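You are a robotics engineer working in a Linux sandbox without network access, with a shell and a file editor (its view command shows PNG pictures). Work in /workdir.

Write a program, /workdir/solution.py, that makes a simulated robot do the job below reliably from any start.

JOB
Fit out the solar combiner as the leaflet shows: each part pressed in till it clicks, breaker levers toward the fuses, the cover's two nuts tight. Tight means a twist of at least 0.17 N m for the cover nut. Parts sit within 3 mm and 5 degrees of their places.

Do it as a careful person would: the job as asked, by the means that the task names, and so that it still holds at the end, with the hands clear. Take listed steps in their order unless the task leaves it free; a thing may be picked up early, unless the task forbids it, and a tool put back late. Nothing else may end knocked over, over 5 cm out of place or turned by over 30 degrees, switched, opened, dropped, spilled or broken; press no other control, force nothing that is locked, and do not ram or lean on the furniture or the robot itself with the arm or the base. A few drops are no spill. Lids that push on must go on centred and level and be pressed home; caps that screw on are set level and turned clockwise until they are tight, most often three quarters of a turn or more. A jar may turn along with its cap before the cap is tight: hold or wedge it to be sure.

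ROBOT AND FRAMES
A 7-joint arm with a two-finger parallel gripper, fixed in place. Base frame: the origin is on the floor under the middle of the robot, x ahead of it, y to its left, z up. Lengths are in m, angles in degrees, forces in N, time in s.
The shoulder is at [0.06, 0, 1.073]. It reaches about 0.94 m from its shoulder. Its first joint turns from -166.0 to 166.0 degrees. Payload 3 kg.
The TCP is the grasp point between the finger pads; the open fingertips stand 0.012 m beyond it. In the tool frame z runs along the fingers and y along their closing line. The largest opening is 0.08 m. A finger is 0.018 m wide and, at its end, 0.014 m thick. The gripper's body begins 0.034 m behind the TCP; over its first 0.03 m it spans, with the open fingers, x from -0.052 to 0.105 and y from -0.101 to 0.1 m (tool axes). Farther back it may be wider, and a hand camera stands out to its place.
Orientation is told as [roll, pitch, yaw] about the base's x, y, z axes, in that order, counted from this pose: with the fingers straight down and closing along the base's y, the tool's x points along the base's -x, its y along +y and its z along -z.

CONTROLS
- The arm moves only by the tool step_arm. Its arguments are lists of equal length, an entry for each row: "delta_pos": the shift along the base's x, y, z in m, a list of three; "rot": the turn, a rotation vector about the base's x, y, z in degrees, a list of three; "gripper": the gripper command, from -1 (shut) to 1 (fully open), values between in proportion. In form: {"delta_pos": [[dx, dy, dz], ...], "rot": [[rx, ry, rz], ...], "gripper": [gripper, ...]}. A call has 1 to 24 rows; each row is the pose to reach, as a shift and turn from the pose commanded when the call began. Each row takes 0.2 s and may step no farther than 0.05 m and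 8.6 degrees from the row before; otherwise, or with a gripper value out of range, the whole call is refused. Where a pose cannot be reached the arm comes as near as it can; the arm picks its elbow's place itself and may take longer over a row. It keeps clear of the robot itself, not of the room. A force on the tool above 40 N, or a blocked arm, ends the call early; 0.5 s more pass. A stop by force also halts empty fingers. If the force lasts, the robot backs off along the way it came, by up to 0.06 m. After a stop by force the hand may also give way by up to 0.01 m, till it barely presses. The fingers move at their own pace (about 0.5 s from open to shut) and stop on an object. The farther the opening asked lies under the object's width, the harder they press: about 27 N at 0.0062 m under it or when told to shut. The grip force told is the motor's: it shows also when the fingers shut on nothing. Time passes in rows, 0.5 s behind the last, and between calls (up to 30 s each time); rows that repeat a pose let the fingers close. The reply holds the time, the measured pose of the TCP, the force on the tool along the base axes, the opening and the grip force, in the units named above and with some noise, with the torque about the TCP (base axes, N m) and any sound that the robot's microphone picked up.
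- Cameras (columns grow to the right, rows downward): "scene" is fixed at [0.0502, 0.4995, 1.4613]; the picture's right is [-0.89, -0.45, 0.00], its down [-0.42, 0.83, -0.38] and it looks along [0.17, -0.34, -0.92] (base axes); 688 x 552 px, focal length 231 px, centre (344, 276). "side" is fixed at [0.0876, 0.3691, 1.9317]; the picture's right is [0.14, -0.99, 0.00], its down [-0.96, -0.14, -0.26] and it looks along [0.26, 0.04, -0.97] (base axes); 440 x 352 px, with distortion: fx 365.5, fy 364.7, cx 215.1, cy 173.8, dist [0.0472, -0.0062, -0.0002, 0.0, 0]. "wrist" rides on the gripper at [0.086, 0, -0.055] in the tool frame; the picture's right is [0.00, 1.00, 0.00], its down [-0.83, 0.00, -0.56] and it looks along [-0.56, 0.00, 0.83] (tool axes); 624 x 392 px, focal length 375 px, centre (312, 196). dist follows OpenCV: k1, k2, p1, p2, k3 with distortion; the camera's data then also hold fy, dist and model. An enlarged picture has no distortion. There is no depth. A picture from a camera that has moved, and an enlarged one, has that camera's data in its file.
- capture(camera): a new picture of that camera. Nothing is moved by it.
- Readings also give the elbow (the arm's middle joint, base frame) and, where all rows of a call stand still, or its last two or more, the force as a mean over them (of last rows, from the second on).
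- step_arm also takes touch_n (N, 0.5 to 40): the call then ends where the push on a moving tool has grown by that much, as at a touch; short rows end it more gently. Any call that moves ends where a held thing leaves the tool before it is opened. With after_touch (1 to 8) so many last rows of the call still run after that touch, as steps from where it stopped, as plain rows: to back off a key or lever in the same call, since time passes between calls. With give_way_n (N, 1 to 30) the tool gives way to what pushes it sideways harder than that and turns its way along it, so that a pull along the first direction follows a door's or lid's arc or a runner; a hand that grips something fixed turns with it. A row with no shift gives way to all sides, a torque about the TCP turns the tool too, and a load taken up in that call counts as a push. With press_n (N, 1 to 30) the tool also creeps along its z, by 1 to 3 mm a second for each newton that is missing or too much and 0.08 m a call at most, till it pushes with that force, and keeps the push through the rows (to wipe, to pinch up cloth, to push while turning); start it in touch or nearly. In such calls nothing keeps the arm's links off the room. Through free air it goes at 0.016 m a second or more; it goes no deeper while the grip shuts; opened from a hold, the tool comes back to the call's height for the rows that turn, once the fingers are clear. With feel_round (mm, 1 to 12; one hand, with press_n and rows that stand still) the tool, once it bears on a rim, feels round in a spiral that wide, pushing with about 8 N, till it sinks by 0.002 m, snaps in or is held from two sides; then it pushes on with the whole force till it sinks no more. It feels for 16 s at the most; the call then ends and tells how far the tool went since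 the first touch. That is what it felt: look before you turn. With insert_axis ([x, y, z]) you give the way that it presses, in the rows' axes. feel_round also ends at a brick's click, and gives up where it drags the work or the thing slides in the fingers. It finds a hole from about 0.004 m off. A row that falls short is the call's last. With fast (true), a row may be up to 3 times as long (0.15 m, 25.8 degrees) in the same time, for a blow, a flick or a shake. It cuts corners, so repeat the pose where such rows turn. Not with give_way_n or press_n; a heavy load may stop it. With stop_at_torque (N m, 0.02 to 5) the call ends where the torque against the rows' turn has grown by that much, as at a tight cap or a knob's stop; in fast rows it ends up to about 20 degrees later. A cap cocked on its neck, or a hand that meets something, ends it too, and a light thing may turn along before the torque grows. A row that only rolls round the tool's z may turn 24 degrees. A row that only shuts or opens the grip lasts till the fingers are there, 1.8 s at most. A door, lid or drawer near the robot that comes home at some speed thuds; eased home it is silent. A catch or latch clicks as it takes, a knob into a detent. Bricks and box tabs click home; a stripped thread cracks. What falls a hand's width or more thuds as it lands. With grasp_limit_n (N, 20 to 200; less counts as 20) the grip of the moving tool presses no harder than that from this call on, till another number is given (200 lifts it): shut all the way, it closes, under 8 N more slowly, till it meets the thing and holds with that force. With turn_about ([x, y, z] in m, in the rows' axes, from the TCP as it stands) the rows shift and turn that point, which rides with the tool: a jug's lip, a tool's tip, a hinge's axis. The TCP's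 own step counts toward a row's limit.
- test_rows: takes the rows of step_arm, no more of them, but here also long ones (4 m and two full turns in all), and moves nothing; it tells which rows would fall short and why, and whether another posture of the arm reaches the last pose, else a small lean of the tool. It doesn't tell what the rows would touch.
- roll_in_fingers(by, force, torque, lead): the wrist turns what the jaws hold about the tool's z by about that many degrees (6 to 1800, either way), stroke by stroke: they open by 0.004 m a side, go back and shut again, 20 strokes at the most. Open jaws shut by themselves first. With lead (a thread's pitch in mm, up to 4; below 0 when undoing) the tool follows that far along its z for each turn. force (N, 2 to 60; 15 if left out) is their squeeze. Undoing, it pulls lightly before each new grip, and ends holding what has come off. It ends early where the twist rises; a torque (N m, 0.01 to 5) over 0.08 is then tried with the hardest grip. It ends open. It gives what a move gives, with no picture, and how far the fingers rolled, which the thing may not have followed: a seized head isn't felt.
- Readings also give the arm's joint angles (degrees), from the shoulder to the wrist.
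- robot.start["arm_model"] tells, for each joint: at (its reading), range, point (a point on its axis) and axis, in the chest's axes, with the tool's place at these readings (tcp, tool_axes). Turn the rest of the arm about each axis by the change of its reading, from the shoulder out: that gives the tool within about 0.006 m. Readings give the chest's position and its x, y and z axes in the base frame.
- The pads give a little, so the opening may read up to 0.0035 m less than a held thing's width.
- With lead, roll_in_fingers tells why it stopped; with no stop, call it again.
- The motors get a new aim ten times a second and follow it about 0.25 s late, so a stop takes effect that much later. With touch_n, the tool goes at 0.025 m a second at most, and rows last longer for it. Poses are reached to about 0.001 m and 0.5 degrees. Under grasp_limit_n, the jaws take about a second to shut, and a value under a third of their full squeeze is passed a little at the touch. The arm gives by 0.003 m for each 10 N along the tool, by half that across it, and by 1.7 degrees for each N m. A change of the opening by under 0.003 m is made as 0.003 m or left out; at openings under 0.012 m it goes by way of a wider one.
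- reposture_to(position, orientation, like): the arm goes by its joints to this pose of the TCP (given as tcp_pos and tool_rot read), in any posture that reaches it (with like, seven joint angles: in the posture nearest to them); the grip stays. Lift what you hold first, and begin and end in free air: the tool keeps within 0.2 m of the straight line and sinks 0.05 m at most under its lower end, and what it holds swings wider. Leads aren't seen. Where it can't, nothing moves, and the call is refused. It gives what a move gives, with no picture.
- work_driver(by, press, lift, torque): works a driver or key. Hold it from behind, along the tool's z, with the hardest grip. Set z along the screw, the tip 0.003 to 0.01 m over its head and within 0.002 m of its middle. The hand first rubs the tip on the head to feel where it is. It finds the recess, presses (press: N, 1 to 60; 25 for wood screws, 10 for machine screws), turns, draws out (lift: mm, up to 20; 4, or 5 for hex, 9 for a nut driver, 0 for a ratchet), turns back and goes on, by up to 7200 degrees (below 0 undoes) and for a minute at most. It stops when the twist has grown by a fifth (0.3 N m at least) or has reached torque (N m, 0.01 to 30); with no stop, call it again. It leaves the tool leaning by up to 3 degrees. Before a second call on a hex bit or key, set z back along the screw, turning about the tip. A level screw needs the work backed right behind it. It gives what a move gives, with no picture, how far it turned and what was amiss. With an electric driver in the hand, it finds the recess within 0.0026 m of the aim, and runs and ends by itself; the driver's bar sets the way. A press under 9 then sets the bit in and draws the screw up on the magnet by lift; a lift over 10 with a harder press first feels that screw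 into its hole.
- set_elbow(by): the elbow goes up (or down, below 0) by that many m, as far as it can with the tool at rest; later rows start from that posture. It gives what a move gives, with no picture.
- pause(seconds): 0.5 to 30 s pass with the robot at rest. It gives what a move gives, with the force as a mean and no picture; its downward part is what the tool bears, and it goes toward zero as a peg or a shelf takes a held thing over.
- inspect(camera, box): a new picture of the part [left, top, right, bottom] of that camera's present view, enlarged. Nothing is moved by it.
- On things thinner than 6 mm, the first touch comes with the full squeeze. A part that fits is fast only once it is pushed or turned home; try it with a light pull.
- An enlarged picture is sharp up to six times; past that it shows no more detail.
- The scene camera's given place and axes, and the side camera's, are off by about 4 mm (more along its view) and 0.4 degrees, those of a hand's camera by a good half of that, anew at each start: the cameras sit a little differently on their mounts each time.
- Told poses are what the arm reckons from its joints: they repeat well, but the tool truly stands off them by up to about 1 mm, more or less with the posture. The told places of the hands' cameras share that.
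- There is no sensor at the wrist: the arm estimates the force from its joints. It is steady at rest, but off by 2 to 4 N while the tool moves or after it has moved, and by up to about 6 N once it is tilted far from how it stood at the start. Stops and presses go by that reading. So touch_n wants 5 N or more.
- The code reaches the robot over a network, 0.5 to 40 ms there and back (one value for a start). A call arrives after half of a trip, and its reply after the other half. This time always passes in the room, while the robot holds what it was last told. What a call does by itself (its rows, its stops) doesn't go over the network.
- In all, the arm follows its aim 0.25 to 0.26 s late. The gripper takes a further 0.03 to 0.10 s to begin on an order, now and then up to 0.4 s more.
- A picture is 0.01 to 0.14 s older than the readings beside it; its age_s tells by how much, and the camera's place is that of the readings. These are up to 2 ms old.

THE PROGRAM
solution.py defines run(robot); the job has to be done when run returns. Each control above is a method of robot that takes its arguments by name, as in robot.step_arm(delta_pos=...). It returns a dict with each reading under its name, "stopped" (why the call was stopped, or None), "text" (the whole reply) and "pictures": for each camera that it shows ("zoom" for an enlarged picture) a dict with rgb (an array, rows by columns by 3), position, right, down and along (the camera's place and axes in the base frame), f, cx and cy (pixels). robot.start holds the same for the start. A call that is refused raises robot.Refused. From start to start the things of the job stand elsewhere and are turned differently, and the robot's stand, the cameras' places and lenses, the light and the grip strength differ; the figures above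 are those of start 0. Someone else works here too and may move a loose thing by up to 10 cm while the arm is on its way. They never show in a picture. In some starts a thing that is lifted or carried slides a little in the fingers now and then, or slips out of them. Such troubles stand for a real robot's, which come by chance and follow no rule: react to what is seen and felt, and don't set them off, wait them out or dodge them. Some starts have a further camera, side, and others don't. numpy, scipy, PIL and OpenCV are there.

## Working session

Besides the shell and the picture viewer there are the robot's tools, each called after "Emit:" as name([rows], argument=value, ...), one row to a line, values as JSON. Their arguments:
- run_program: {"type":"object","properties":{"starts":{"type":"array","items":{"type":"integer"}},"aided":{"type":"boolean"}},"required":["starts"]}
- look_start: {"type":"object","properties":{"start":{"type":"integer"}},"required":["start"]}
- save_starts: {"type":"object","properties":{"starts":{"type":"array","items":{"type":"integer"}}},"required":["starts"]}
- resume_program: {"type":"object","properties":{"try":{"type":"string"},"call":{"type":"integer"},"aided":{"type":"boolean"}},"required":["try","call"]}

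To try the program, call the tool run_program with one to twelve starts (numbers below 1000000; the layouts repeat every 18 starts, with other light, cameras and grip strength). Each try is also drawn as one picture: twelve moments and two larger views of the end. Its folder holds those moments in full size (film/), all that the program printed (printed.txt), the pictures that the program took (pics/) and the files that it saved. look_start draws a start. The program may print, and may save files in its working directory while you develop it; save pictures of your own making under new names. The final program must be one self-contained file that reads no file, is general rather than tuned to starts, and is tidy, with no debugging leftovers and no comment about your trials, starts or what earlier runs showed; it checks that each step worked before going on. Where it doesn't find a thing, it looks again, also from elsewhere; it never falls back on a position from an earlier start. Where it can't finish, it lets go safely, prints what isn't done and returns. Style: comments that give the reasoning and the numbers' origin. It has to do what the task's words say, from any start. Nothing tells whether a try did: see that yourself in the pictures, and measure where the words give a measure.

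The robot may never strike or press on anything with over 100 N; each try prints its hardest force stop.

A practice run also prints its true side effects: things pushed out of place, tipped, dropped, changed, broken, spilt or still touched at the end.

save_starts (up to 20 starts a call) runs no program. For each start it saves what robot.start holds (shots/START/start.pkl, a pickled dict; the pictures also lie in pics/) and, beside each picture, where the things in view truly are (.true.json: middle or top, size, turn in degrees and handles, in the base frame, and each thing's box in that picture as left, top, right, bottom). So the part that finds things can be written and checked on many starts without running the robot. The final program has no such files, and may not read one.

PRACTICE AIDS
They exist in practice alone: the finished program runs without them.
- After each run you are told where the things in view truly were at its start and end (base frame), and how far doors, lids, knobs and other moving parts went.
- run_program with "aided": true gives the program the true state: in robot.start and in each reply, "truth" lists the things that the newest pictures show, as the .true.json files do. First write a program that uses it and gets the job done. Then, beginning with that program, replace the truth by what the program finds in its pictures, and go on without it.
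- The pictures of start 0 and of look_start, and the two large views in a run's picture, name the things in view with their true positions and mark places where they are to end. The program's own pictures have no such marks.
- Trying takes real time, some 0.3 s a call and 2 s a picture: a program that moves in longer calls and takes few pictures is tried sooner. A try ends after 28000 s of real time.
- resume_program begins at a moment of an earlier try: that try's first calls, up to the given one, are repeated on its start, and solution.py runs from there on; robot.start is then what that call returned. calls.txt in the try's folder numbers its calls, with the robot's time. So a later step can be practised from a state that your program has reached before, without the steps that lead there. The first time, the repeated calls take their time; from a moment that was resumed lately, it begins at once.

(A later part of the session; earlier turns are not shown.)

```bash
cd /workdir && ls && wc -l src/* && cat build.sh
```

```text
ba.py
ba2.py
ba3.py
boxes0.pkl
build.sh
cal.pkl
ds.py
dv.py
ed1.py
ed2.py
ed3.py
ed4.py
ed5.py
ed6.py
ed7.py
found0.pkl
found17.pkl
fv.py
fw.py
lib.py
mont.py
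o.prof
o1.txt
o2.txt
pics
pv.py
q12.pkl
runs
rv.py
samples016.pkl
shots
sn.py
solution.py
src
start0
sub.py
t1.py
t10.py
t11.py
t12.py
t13.py
t14.py
t15.py
t16.py
t17.py
t18.py
t19.py
t2.py
t20.py
t21.py
t22.py
t23.py
t24.py
t25.py
t26.py
t27.py
t28.py
t29.py
t3.py
t30.py
t31.py
t32.py
t33.py
t4.py
t5.py
t6.py
t7.py
t8.py
t9.py
tq.sh
tr.sh
truth.py
ts.sh
tune.py
tune2.py
v
x9.pkl
    97 src/a_head.py
    81 src/b_kin.py
   126 src/c_shape.py
   200 src/d_models.py
    13 src/e1.py
    26 src/e2.py
    18 src/e3.py
    13 src/e4.py
    47 src/e5.py
    13 src/e6.py
    37 src/e7.py
   234 src/e_vision.py
   126 src/f_fit.py
   163 src/g_arm.py
   218 src/h_bench.py
   329 src/i_plan.py
   564 src/j_job.py
    47 src/x_base.py
    44 src/x_dev.py
  2396 total
#!/bin/sh
# lib.py: library only (offline use); solution.py: library + extra files given
cd /workdir
cat src/[a-w]_*.py > lib.py
cat src/[a-w]_*.py "$@" > solution.py
python3 -c "import ast;ast.parse(open('solution.py').read())"
```

```bash
cd /workdir && cat src/j_job.py
```

```text
# ---------------------------------------------------------------- looking

def hidden_from(eye, points, blockers):
    """The share of these points that something hides."""
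    hidden = [shape.hides(apply(inverse(at), points), apply(inverse(at), eye)) for shape, at in blockers]
    return np.any(hidden, axis=0).mean()


def end_on(thing, eye, blockers):
    """Rates a viewpoint by how well it shows one of a plug's ends."""
    sight = eye - thing.middle
    squarely = sight @ thing.at[:3, 2] / np.linalg.norm(sight)
    end = apply(thing.at, np.array([(x, y, 54 * (squarely > 0)) for x in both(8) for y in both(21)]) * MM)
    return 6 * min(0.6, abs(squarely)) * (hidden_from(eye, end, blockers) == 0)


def find_top(thing, picture, blockers, least=0.2):
    """Tells a plug's top by its white print, and turns its pose over if need be. Returns whether an end showed.

    least: the cosine of the most slanting view of an end that will do.
    """
    at, shape = thing.at, thing.kind.shape
    over = pose(shape.middle) @ turn('y', 180) @ pose(-shape.middle)
    if (picture.eye - thing.middle) @ at[:3, 2] < 0:
        at = at @ over
    sight = picture.eye - apply(at, (0, 0, shape.high[2]))
    if sight @ at[:3, 2] < least * np.linalg.norm(sight):
        return False
    at, _ = fit(shape, at, [picture], reach=1.5, blockers=blockers)
    points = apply(at, np.array(list(itertools.product(np.linspace(-6, 6, 9), np.linspace(-19, 19, 40), [54]))) * MM)
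    if picture.unblocked(points, blockers).mean() < 0.97:
        return False
    rgb = picture.sample(picture.project(points), picture.rgb / picture.grey)
    whiteness = (rgb.min(1) + 4) / (rgb.max(1) + 4)
    print_, ground = np.percentile(whiteness, (92, 15))
    spread = (print_ - ground) / (1.03 - ground)  # glare pales the ground; over 0.7 on the print, under 0.3 on a bare end
    keep('top', thing.kind, at, at)  # dev
    say('top', round(float(spread), 2), np.percentile(whiteness, (15, 50, 92)).round(2))  # dev
    thing.at, thing.top_known = at if spread > 0.5 else at @ over, True
    return True


class Scout:
    """Takes the hand camera round, and keeps the bench's state up to date."""

    def __init__(self, arm):
        self.arm, self.bench, self.planner = arm, None, None
        self.eyes = []  # where it has lately looked from; a second look is to show something new

    def go(self, goal, load=None, via=None):
        arm = self.arm
        if abs(arm.joints[2]) > 90 and not load:
            self.unwind()
        arm.follow(self.planner.path(arm.pose, goal, arm.opening, load, via))
        arm.raise_elbow()

    def unwind(self):
        """Close to the body the upper arm may roll over, which leaves the first joint near its end.

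        Rolling it back swings the hand by up to 0.2 m, so that is done high up and away from the leaflet.
        """
        arm, bearing = self.arm, self.arm.chain.bearing(self.bench.box)
        home = shift(*arm.chain.shoulder[:2]) @ turn('z', bearing) @ tool_pose((0.45, 0, TABLE_Z + 0.38), 45)
        say('UNWIND', arm.joints.round().tolist())  # dev
        try:
            arm.follow(self.planner.path(arm.pose, home, arm.opening))
        except Trouble:
            if arm.pose[2, 3] < TABLE_Z + 0.2:
                raise
        arm.reposture(home)

    def begin(self, start):
        """Finds the box, calibrates the hand camera on it, and surveys the bench."""
        match, box = max((spot_box(Picture(data)) for data in start['pictures'].values()), key=lambda found: found[0])
        if match < BOX_MATCH:
            box = self.sweep_for_box()
        self.bench = Bench(box)
        self.planner = Planner(self.arm.chain, self.bench)
        marks = apply(box, [(x, y, FLOOR * MM) for x in both(0.075) for y in (-0.065, 0.058)])
        close = []
        for swing in (270, 180, 90):
            self.go(Arm.viewpoint(marks.mean(0), heading(box[:, 0]) + swing, 0.27, 12))
            close.append(self.arm.picture(marks, 0.012))
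        wide = self.survey()
        self.bench.box, self.arm.mount = calibrate(box, close + wide)
        self.bench.leaflet = spot_leaflet(wide, self.bench.box)[1]
        self.bench.update(wide)
        self.take_stock()

    def take_stock(self):
        """Looks round the box if parts are missing, since it may have hidden them."""
        for x, y in ((0, 0.14), (0.17, 0), (-0.17, 0), (0, -0.14)):
            if any(self.bench.lacking(kind) > 0 for kind in KINDS.values()):
                self.glance(apply(self.bench.box, (x, y, 0)))

    def sweep_for_box(self):
        """Swings the hand round at the height at which it starts, looking outward."""
        arm = self.arm
        for bearing in (0, 40, 80, -40, -80):
            view = shift(*arm.chain.shoulder[:2]) @ turn('z', bearing) @ tool_pose((0.42, 0, arm.pose[2, 3]), 180, 5)
            arm.follow(arm.chain.arc(arm.pose, view))
            match, box = spot_box(arm.picture())
            if match > BOX_MATCH:
                return box
        raise Trouble('the box is nowhere to be seen')

    def survey(self, aside=0.0):
        """Pictures of the whole bench, in two rows of three; `aside` shifts them along it."""
        pictures, yaw = [], heading(self.bench.box[:, 0]) + 90
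        self.arm.opening = OPEN
        for x, y in ((0.34, -0.06), (0, -0.06), (-0.34, -0.06), (-0.34, 0.12), (0, 0.12), (0.34, 0.12)):
            target = apply(self.bench.box, (min(x + aside, 0.36), y, 0))
            views = (Arm.viewpoint(target, yaw, 0.47, lean) for lean in range(25, -20, -5))
            view = next((view for view in views if self.arm.chain.solve(view) is not None), None)
            if view is not None:
                self.go(view)
                pictures.append(self.arm.picture())
        return pictures

    def look(self, target, distance, thing=None):
        """A picture of a place, past whatever may hide it; None if no viewpoint is within reach."""
        blockers = self.bench.near(pose(target), self.bench.blockers(thing))
        around = target + np.array(list(itertools.product(both(0.02), both(0.02), [0.005])))

        def prefer(eye):
            stale = sum(ramp(np.linalg.norm(eye - other), 0.15, 0) for other in self.eyes)
            bonus = end_on(thing, eye, blockers) if thing and not thing.top_known else 0.0
            return bonus - 2 * hidden_from(eye, around, blockers) - 2 * stale

        view = self.planner.viewpoint(target, distance, prefer)
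        if view is None:
            return None
        self.arm.opening = OPEN
        self.go(view)
        picture = self.arm.picture()
        self.eyes.append(picture.eye)
        return picture

    def glance(self, place):
        picture = self.look(place, 0.33)
        if picture:
            self.bench.update([picture])

    def examine(self, thing):
        """Measures a thing from close by. Returns it as it is now known, or None if it is not there."""
        kind = thing.kind
        for _ in range(3):
            picture = self.look(thing.middle, max(0.27, 2.2 * kind.bulk.radius), thing)
            if picture is None:
                break
            self.bench.update([picture])
            there = [t for t in self.bench.things if t.kind is kind and np.linalg.norm(t.middle - thing.middle) < 0.035]
            say('examined', kind.name, [(round(t.score, 2), miss(kind, t.at)) for t in there])  # dev
            if not there:
                return None
            thing = max(there, key=lambda t: t.score)
            thing.view = picture
            keep('look', kind, thing.at, thing.at)  # dev
            if thing.score > CONFIRMED and (thing.top_known or find_top(
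                    thing, self.arm.picture(apply(thing.at, kind.shape.corners)), self.bench.blockers(thing))):
                return thing
        thing.score, thing.trusted = min(thing.score, LIKELY), False
        return None

    def find_fallen(self, kind, place):
        """Looks from three sides for a part that may lie in any way on anything. Returns where it is, or None."""
        bench, target = self.bench, np.r_[place[:2], TABLE_Z + 0.03]
        others = [t.middle for t in bench.things if t.kind is kind and t.sure]
        self.eyes.clear()
        pictures = list(filter(None, [self.look(target, 0.30) for _ in range(3)]))
        self.eyes.clear()
        if not pictures:
            return None
        bench.update(pictures)
        for thing in bench.things:
            if thing.kind is kind and thing.sure and all(np.linalg.norm(thing.middle - other) > 0.01 for other in others):
                return thing.middle
        # On its seat it does not stand out, since the marks there have its colour.
        seats = [apply(raised(bench.box @ step.seats[0], 6 * MM), kind.glint_at) for step in STEPS if step.kind is kind]
        spots = bench.blobs(kind, pictures, place) + [s for s in seats if np.linalg.norm((s - place)[:2]) < 0.06]
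        thing = bench.hunt(kind, pictures, spots)
        say('HUNT', kind.name, thing and (round(thing.score, 2), brief(inverse(bench.box) @ thing.at), miss(kind, thing.at)))  # dev
        if thing is None or thing.score < CONFIRMED:
            return None
        thing.propped = True
        bench.things = [t for t in bench.things if t.sure or gap(kind.bulk, thing.at, t.kind.bulk, t.at) > 0] + [thing]
        return thing.middle

    def candidates(self, kind, near=None):
        """Yields the loose parts of a kind, each freshly measured. near: where one was last put or lost."""
        done = []
        for aside in (None, -0.12, 0.1):
            if aside is not None:
                self.bench.update(self.survey(aside))
                done = []
            while True:
                things = [t for t in self.bench.things if t.kind is kind
                          and all(np.linalg.norm(t.middle - place) > 0.02 for place in done)]
                if not things:
                    break
                thing = max(things, key=lambda t: t.score + (near is not None and np.linalg.norm(t.middle - near) < 0.12))
                done.append(thing.middle)
                thing = self.examine(thing)
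                if thing:
                    done.append(thing.middle)
                    yield thing
            if any(t.kind is kind and t.score > CONFIRMED for t in self.bench.things):
                return


# ---------------------------------------------------------------- handling

# How far (mm and degrees, along and about the tool's axes) a part may be from where it was gripped.
GRIPPED = (0.5, 0.4, 0.5, 1.0, 2.5, 1.0)
SLID = (3.0, 0.4, 3.0, 1.0, 8.0, 1.0)  # the pads still fix three of the six
ASKEW = (3.0, 1.5, 3.0, 6.0, 8.0, 6.0)
GOOD_FIT = 0.62  # a part that sits as thought has 0.7 to 0.9 of its edges borne out
BOX_DRIFT = (1.0, 1.0, 0.7, 0.1, 0.1, 0.3)  # the box seems to shift as the arm's error changes with its posture
FIRM = 26  # N; with the overshoot of a stop this stays under the arm's own limit of 40
OVERTRAVEL = 0.012  # the arm gives 3 mm for each 10 N, so a firm push is aimed this far past the seat
NUT_TORQUES = (0.32, 0.24)  # N m; 0.17 is asked and the arm's estimate is rough; a weak grip may slip at the first
NUT_PITCH = 1.0  # mm, as on any 6 mm stud
NUT_WRIST = -120  # the last joint's angle from which it has room for strokes of half a turn


class Job:
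    def __init__(self, robot):
        self.robot, self.arm = robot, Arm(robot)
        self.scout = Scout(self.arm)
        self.held = self.grasp = None
        self.place = None  # where the part in work was last put down or lost
        self.lost = None  # a part that is out of the fingers and has yet to be found again

    @property
    def bench(self):
        return self.scout.bench

    @property
    def planner(self):
        return self.scout.planner

    def held_at(self):
        return self.arm.pose @ self.grasp.grip

    def carry(self, goal, via=None):
        tool = self.grasp.tool
        self.scout.go(tool(goal), (self.held.kind.bulk, self.grasp.grip), via if via is None else tool(via))

    def measure_grip(self, picture):
        """Finds how the held part sits in the fingers. Returns the share of its edges that bear that out."""
        tool, kind, grasp = self.arm.pose, self.held.kind, self.grasp
        at, quality = fit(kind.shape, tool @ grasp.taken, [picture], GRIPPED, 2.0, tool[:3, :3])
        first = quality  # dev
        # A slide goes downward and turns the part about the closing line. A corner that catches in a pad's groove
        # leaves it askew. Depth shows poorly in one picture, so either is believed only if it explains clearly more.
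        slides = [raised(tool, -drop * MM) @ turn('y', angle) @ grasp.taken
                  for drop, angle in itertools.product((0, 4, 8, 13), (0, -12, 12, -25, 25))]
        skews = [tool @ grasp.before] + [tool @ turn(axis, a) @ grasp.taken for axis in 'xz' for a in (-20, -10, 10, 20)]
        moved = False
        for likely, others, freedom in ((slides[:1], slides[1:], SLID), ([], skews, ASKEW)):
            finds = [fit(kind.shape, start, [picture], freedom, 3.0, tool[:3, :3])
                     for start in likely + (others if quality < GOOD_FIT else [])]
            other, better = max(finds, key=lambda found: found[1], default=(at, 0))
            if better > max(quality + 0.1, GOOD_FIT + 0.08):
                at, quality, moved = other, better, True
        at = kind.unspun(at, tool @ grasp.taken)
        keep('grip', kind, tool @ grasp.taken, at)  # dev
        say('grip', round(first, 2), round(quality, 2), 'SLID' if moved else '', brief(inverse(grasp.taken) @ inverse(tool) @ at), miss(kind, at))  # dev
        grasp.grip = inverse(tool) @ at
        if moved:
            grasp.taken, grasp.slid = grasp.grip, True
        return quality

    def pick(self, thing, grasp):
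        arm, kind = self.arm, thing.kind

        def backed_off(by):
            return kind.squared(thing.at) @ inverse(grasp.before) @ pose(by * grasp.way)

        arm.opening, self.place = grasp.opening, thing.middle
        self.scout.go(backed_off(HOVER))
        picture = arm.picture()
        found = self.bench.remeasure(thing, [picture])
        keep('hover', kind, thing.at, found[0] if found else thing.at)  # dev
        say('hover', found and (round(found[1], 2), brief(inverse(thing.at) @ found[0]), miss(kind, found[0])))  # dev
        if found and thing.view and self.bench.is_propped(thing, picture):
            raise Trouble(f'the {kind.name} lies on something')
        if found and found[1] < 0.3:
            self.bench.things.remove(thing)
            raise Trouble(f'the {kind.name} is not where it was')
        if found:
            thing.at = found[0]
        if 'plug' in kind.name:  # a second opinion, since it would go in upside down too
            top = thing.at[:3, 2]
            if find_top(thing, picture, self.bench.blockers(thing), 0.55) and thing.at[:3, 2] @ top < 0:
                raise Trouble(f'the {kind.name} is the other way up')
        tool = backed_off(0)
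        if arm.move(tool, 0.005, touch_n=8) and apart(arm.pose, tool)[0] > 2.5 * MM:
            self.planner.barred.append(tool)
            raise Trouble(f'the fingers met something on the way to the {kind.name}')
        arm.set_opening(0)
        # The pads give, so the opening reads up to 3.5 mm less than the width.
        if not grasp.width - 5 * MM < arm.width < grasp.across + 2 * MM:
            raise Trouble(f'the fingers missed the {kind.name}')
        self.bench.things.remove(thing)
        self.held, self.grasp, arm.holding = thing, grasp, True
        lifted = raised(arm.pose, 5 * MM)
        arm.follow([lifted] + arm.line(lifted, lifted @ pose(0.02 * grasp.way), 0.01))
        if self.measure_grip(arm.picture()) < 0.3:
            arm.move(tool, 0.005, touch_n=6)
            self.let_go()
            raise Trouble(f'the {kind.name} does not sit in the fingers as it should')

    def let_go(self):
        """Opens as far as there is room, and leaves upward."""
        arm, thing = self.arm, self.held
        thing.at = self.held_at()
        rated = self.planner.putting(self.grasp, thing.at, self.planner.obstacles(thing))
        self.held = None
        arm.set_opening(rated[1] if rated else arm.width + 6 * MM)
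        arm.rise(0.06)
        return thing

    def set_down(self, goal, planned=True):
        """Puts the held part on the bench; at `goal` if the hand can still do that."""
        arm, kind, grasp = self.arm, self.held.kind, self.grasp
        doubt = 0.0  # how far off the part may be after a slide, since depth shows poorly
        for _ in range(3):
            if not planned or grasp.slid and not self.planner.putting(grasp, raised(goal, 3 * MM), self.planner.obstacles()):
                goal = self.planner.lay_down(kind, grasp, goal)
                say('LAYDOWN', round(lean_of(grasp.tool(goal))), brief(goal))  # dev
            doubt = 0.012 if grasp.slid or not planned else doubt
            planned, grasp.slid = True, False
            self.carry(raised(goal, 0.02 + doubt))
            if self.measure_grip(arm.picture()) < GOOD_FIT:
                doubt = 0.012
            if not grasp.slid:
                break
        arm.move(grasp.tool(raised(goal, 8 * MM + doubt)), 0.01)
        arm.move(grasp.tool(raised(goal, -5 * MM - doubt)), 0.002, touch_n=6)
        thing = self.let_go()
        thing.at, thing.placed, thing.propped, thing.view = kind.levelled(goal, TABLE_Z), True, False, None
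        if doubt or apart(thing.at, goal)[1] > 8:  # it may have tipped over, so it has to be looked at again
            thing.score, thing.top_known = LIKELY, 'plug' not in kind.name
        self.bench.things.append(thing)
        self.place = thing.middle

    def check_slide(self, step, seat):
        """A part that has slid may no longer go in from this grasp."""
        goal = raised(self.bench.box @ seat, step.short)
        if self.grasp.slid and (abs(lean_of(self.grasp.tool(goal))) > step.lean + 2
                                or not self.planner.putting(self.grasp, goal, self.planner.obstacles())):
            raise Trouble(f'the {step.kind.name} has slid too far in the fingers')

    def aim(self, step, seat, above):
        """Measures part and box in one picture and brings the part to just `above` its entry. Returns the seat's pose."""
        arm, bench = self.arm, self.bench
        picture = arm.picture()
        self.measure_grip(picture)
        self.check_slide(step, seat)
        blockers = [(self.held.kind.bulk, self.held_at())] + [(t.kind.bulk, t.at) for t in bench.fitted]
        box, quality = fit(BOX, bench.box, [picture], BOX_DRIFT, 2.0, bench.box[:3, :3], blockers)
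        keep('box', None, bench.box, box)  # dev
        say('box', round(quality, 2), brief(inverse(bench.box) @ box))  # dev
        goal = (box if quality > 0.5 else bench.box) @ seat
        arm.settle(self.grasp.tool(raised(goal, step.entry + above)))
        return goal

    def lower(self, step, seat):
        """Brings the held part into its place, and has it click there if it can be pushed that far from this grasp."""
        arm, clicks = self.arm, step.kind.top and not step.short
        for last in (False, False, True):
            self.aim(step, seat, 5 * MM)
            goal = self.aim(step, seat, 3 * MM)

            def is_in(lenient):
                return arm.clicked or (lenient or not clicks) and self.held_at()[2, 3] - goal[2, 3] < step.inside

            arm.clicked = False
            arm.move(self.grasp.tool(raised(goal, step.short or -OVERTRAVEL)), 0.002, touch_n=step.push)
            say('down', brief(inverse(goal) @ self.held_at()), arm.clicked)  # dev
            if not is_in(False):  # a small circling finds the opening, and frees a part that is held by friction
                arm.follow([arm.pose] * 5, press_n=FIRM + 4 if clicks else 10, feel_round=2.5, insert_axis=[0, 0, -1])
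                say('FELT', brief(inverse(goal) @ self.held_at()), arm.clicked)  # dev
            if is_in(last or self.held_at()[2, 3] < goal[2, 3] + MM):
                return
            arm.rise(step.entry + 0.015)
        raise Trouble(f'the {step.kind.name} does not go into its place')

    def push_home(self, thing):
        """Pushes a part down with the shut fingers."""
        arm, goal = self.arm, thing.at
        point, line = thing.kind.top
        obstacles = self.planner.obstacles(thing)
        tools = [tool_across(apply(goal, point), side * goal[:3, :3] @ line) @ shift(z=-FINGERTIP) for side in both(1)]
        tool = min(tools, key=lambda tool: (self.planner.rate([tool], 0, (1,), obstacles) or [9])[0])
        arm.opening = 0.0
        self.scout.go(raised(tool, 0.03))
        arm.settle(raised(tool, 0.015))
        arm.move(raised(tool, -OVERTRAVEL), 0.002, touch_n=FIRM + 4)
        height = arm.pose[2, 3] - tool[2, 3]  # dev
        arm.move(raised(tool, 0.05), 0.015)
        say('PUSHED', round(height / MM, 1), arm.clicked)  # dev

    def tighten(self):
        """Runs the held nut down its stud, and twists it tight."""
        arm = self.arm
        arm.holding = False

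        def twist_met(by, force, torque):
            reply = arm.note(self.robot.roll_in_fingers(by=by, force=force, torque=torque, lead=NUT_PITCH))
            arm.set_opening(self.grasp.width + 11 * MM)
            # The strokes may leave the last joint at its end, and the next ones would then wring the whole arm.
            back = NUT_WRIST - arm.joints[6]
            arm.follow([arm.pose @ turn('z', angle) for angle in np.linspace(0, back, 2 + int(abs(back) / 8))[1:]])
            arm.raise_elbow()
            return 'torque asked' in (reply['stopped'] or '')

        for count in range(6):  # 800 degrees fit into the minute that a call may last; the stud takes six turns
            # A light grip may slip on a tight nut unnoticed, so the hardest grip has the last word.
            if (twist_met(800, 15, NUT_TORQUES[1]) or count > 1) and any(twist_met(90, 60, t) for t in NUT_TORQUES):
                return
        raise Trouble('the nut does not get tight')

    def insert(self, step, planned):
        bench = self.bench

        def wrist_off(seat):
            joints = self.arm.chain.solve(self.grasp.tool(bench.box @ seat))
            return np.inf if joints is None else abs(joints[6] - NUT_WRIST)

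        seat = min(step.seats, key=wrist_off if step.kind.round else lambda seat: apart(bench.box @ seat, planned)[1])
        self.check_slide(step, seat)
        above, via = raised(seat, step.entry + 0.025), None
        if step.kind.name.endswith('fuse') and apart(self.held_at(), bench.box @ seat)[0] > 0.12:
            via = bench.box @ shift(y=-0.088) @ above  # in from the front: the bays beside the clips are too narrow to fish in
        self.carry(bench.box @ above, via)
        self.lower(step, seat)
        if step.kind.round:
            self.tighten()
        bench.fitted.append(self.held)
        thing = self.held
        try:
            self.let_go()
        finally:
            thing.at = bench.box @ seat

    def secure(self, thing):
        """Makes sure that a part which has a catch has clicked. If it will not, it counts as loose again."""
        for _ in range(2):
            if thing.kind.top and not self.arm.clicked:
                self.push_home(thing)
        self.arm.picture()  # dev
        keep('left', thing.kind, thing.at, thing.at)  # dev
        say('left', miss(thing.kind, thing.at))  # dev
        if thing.kind.top and not self.arm.clicked:
            self.lost = self.bench.fitted.pop()
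            raise Trouble(f'the {thing.kind.name} does not click')

    # ---- the order of work

    def handle(self, thing, step, avoiding=None):
        """Makes one move with a part. Returns whether it is now fitted, or None if it cannot be moved."""
        move = self.planner.next_move(thing, step, avoiding)
        if move is None:
            say('NOPLAN', thing.kind.name)  # dev
            snap(thing, step)  # dev
            return None
        grasp, goal, seated = move
        say('move', thing.kind.name, round(lean_of(grasp.tool(thing.at))), round(lean_of(grasp.tool(goal))), round(grasp.width / MM), seated, 'from', (apply(inverse(self.bench.box), thing.middle) / MM).round().tolist())  # dev
        self.pick(thing, grasp)
        if seated:
            self.insert(step, goal)
        else:
            self.set_down(goal)
        self.scout.eyes.clear()
        return seated

    def put_aside(self, thing, steps):
        """Moves a part to where it can still be taken when its turn comes. Returns whether it did."""
        turn_at = [step.kind for step in steps].index(thing.kind)
        coming = [(step.kind.bulk, self.bench.box @ step.seats[0]) for step in steps[:turn_at + 1]]
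        thing = self.scout.examine(thing)
        return bool(thing) and self.handle(thing, steps[turn_at], coming) is not None

    def make_room(self, steps):
        """Takes loose parts away from the box that the next part would shut in."""
        coming = [(steps[0].kind.bulk, self.bench.box @ steps[0].seats[0])]
        later = {step.kind for step in steps[1:]}
        for thing in list(self.bench.things):
            if thing in self.bench.things and thing.kind in later and self.bench.near(thing.at, coming):
                then = self.planner.effort(thing, coming)
                if then > 2.5 and then > self.planner.effort(thing) + 1:
                    say('ROOM', thing.kind.name, round(then, 1))  # dev
                    self.put_aside(thing, steps)

    def advance(self, steps):
        """Fits the first of these parts, or else clears a neighbour out of its way."""
        step, stuck = steps[0], []
        self.make_room(steps)
        for thing in self.scout.candidates(step.kind, self.place):
            for _ in range(5):  # to fetch it, to turn it over in two moves, and to fit it
                seated = self.handle(thing, step)
                if seated or not thing.sure:
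                    return
                if seated is None:
                    break
            stuck.append(thing)
        if not stuck:
            places = ([] if self.place is None else [self.place]) + [self.bench.box[:3, 3]]
            if any(self.scout.find_fallen(step.kind, place) is not None for place in places):
                return
            raise Trouble(f'no {step.kind.name} is to be seen')
        kinds = {step.kind for step in steps}
        for other in sorted(self.bench.things, key=lambda t: gap(t.kind.bulk, t.at, step.kind.bulk, stuck[0].at))[:4]:
            if other not in stuck and not other.placed and other.kind in kinds and self.put_aside(other, steps):
                return
        raise Trouble(f'the {step.kind.name} cannot be reached')

    def recover(self):
        """Puts back what is still held, gets the hand clear, and looks at where the trouble was."""
        arm = self.arm
        if self.held and arm.holding:
            arm.rise(0.02)
            self.set_down(self.held.at, planned=False)
            return
        if self.held:
            self.held.at = self.held_at()
            self.lost, self.held = self.held, None
            say('LOST at', (apply(inverse(self.bench.box), self.held_at()[:3, 3]) / MM).round().tolist())  # dev
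        arm.set_opening(arm.width + 6 * MM)
        if arm.pose[2, 3] < TABLE_Z + 0.2:
            arm.rise(0.07)
        if self.lost:
            lost, self.lost, self.place = self.lost, None, self.lost.middle
            for place in (lost.middle, (lost.middle + self.bench.box[:3, 3]) / 2):  # it is most in the way in the box
                found = self.scout.find_fallen(lost.kind, place)
                if found is not None:
                    self.place = found
                    break
        elif self.place is not None:
            self.scout.glance(self.place)

    def do(self, steps):
        """Fits the first of these parts, in as many moves and tries as is reasonable."""
        self.bench.things = [t for t in self.bench.things if self.bench.is_loose(t.kind)]
        self.place, troubles, shaken = None, [], False
        while len(troubles) < 8:
            try:
                if shaken:
                    shaken = False
                    self.recover()
                for _ in range(5):
                    if len(self.bench.fitted) + len(steps) > len(STEPS):
                        return self.secure(self.bench.fitted[-1])
                    self.advance(steps)
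                raise Trouble(f'the {steps[0].kind.name} does not come to lie as needed')
            except Trouble as trouble:
                say('TROUBLE', trouble)  # dev
                troubles.append(trouble)
                shaken = True
        raise troubles[-1]
```

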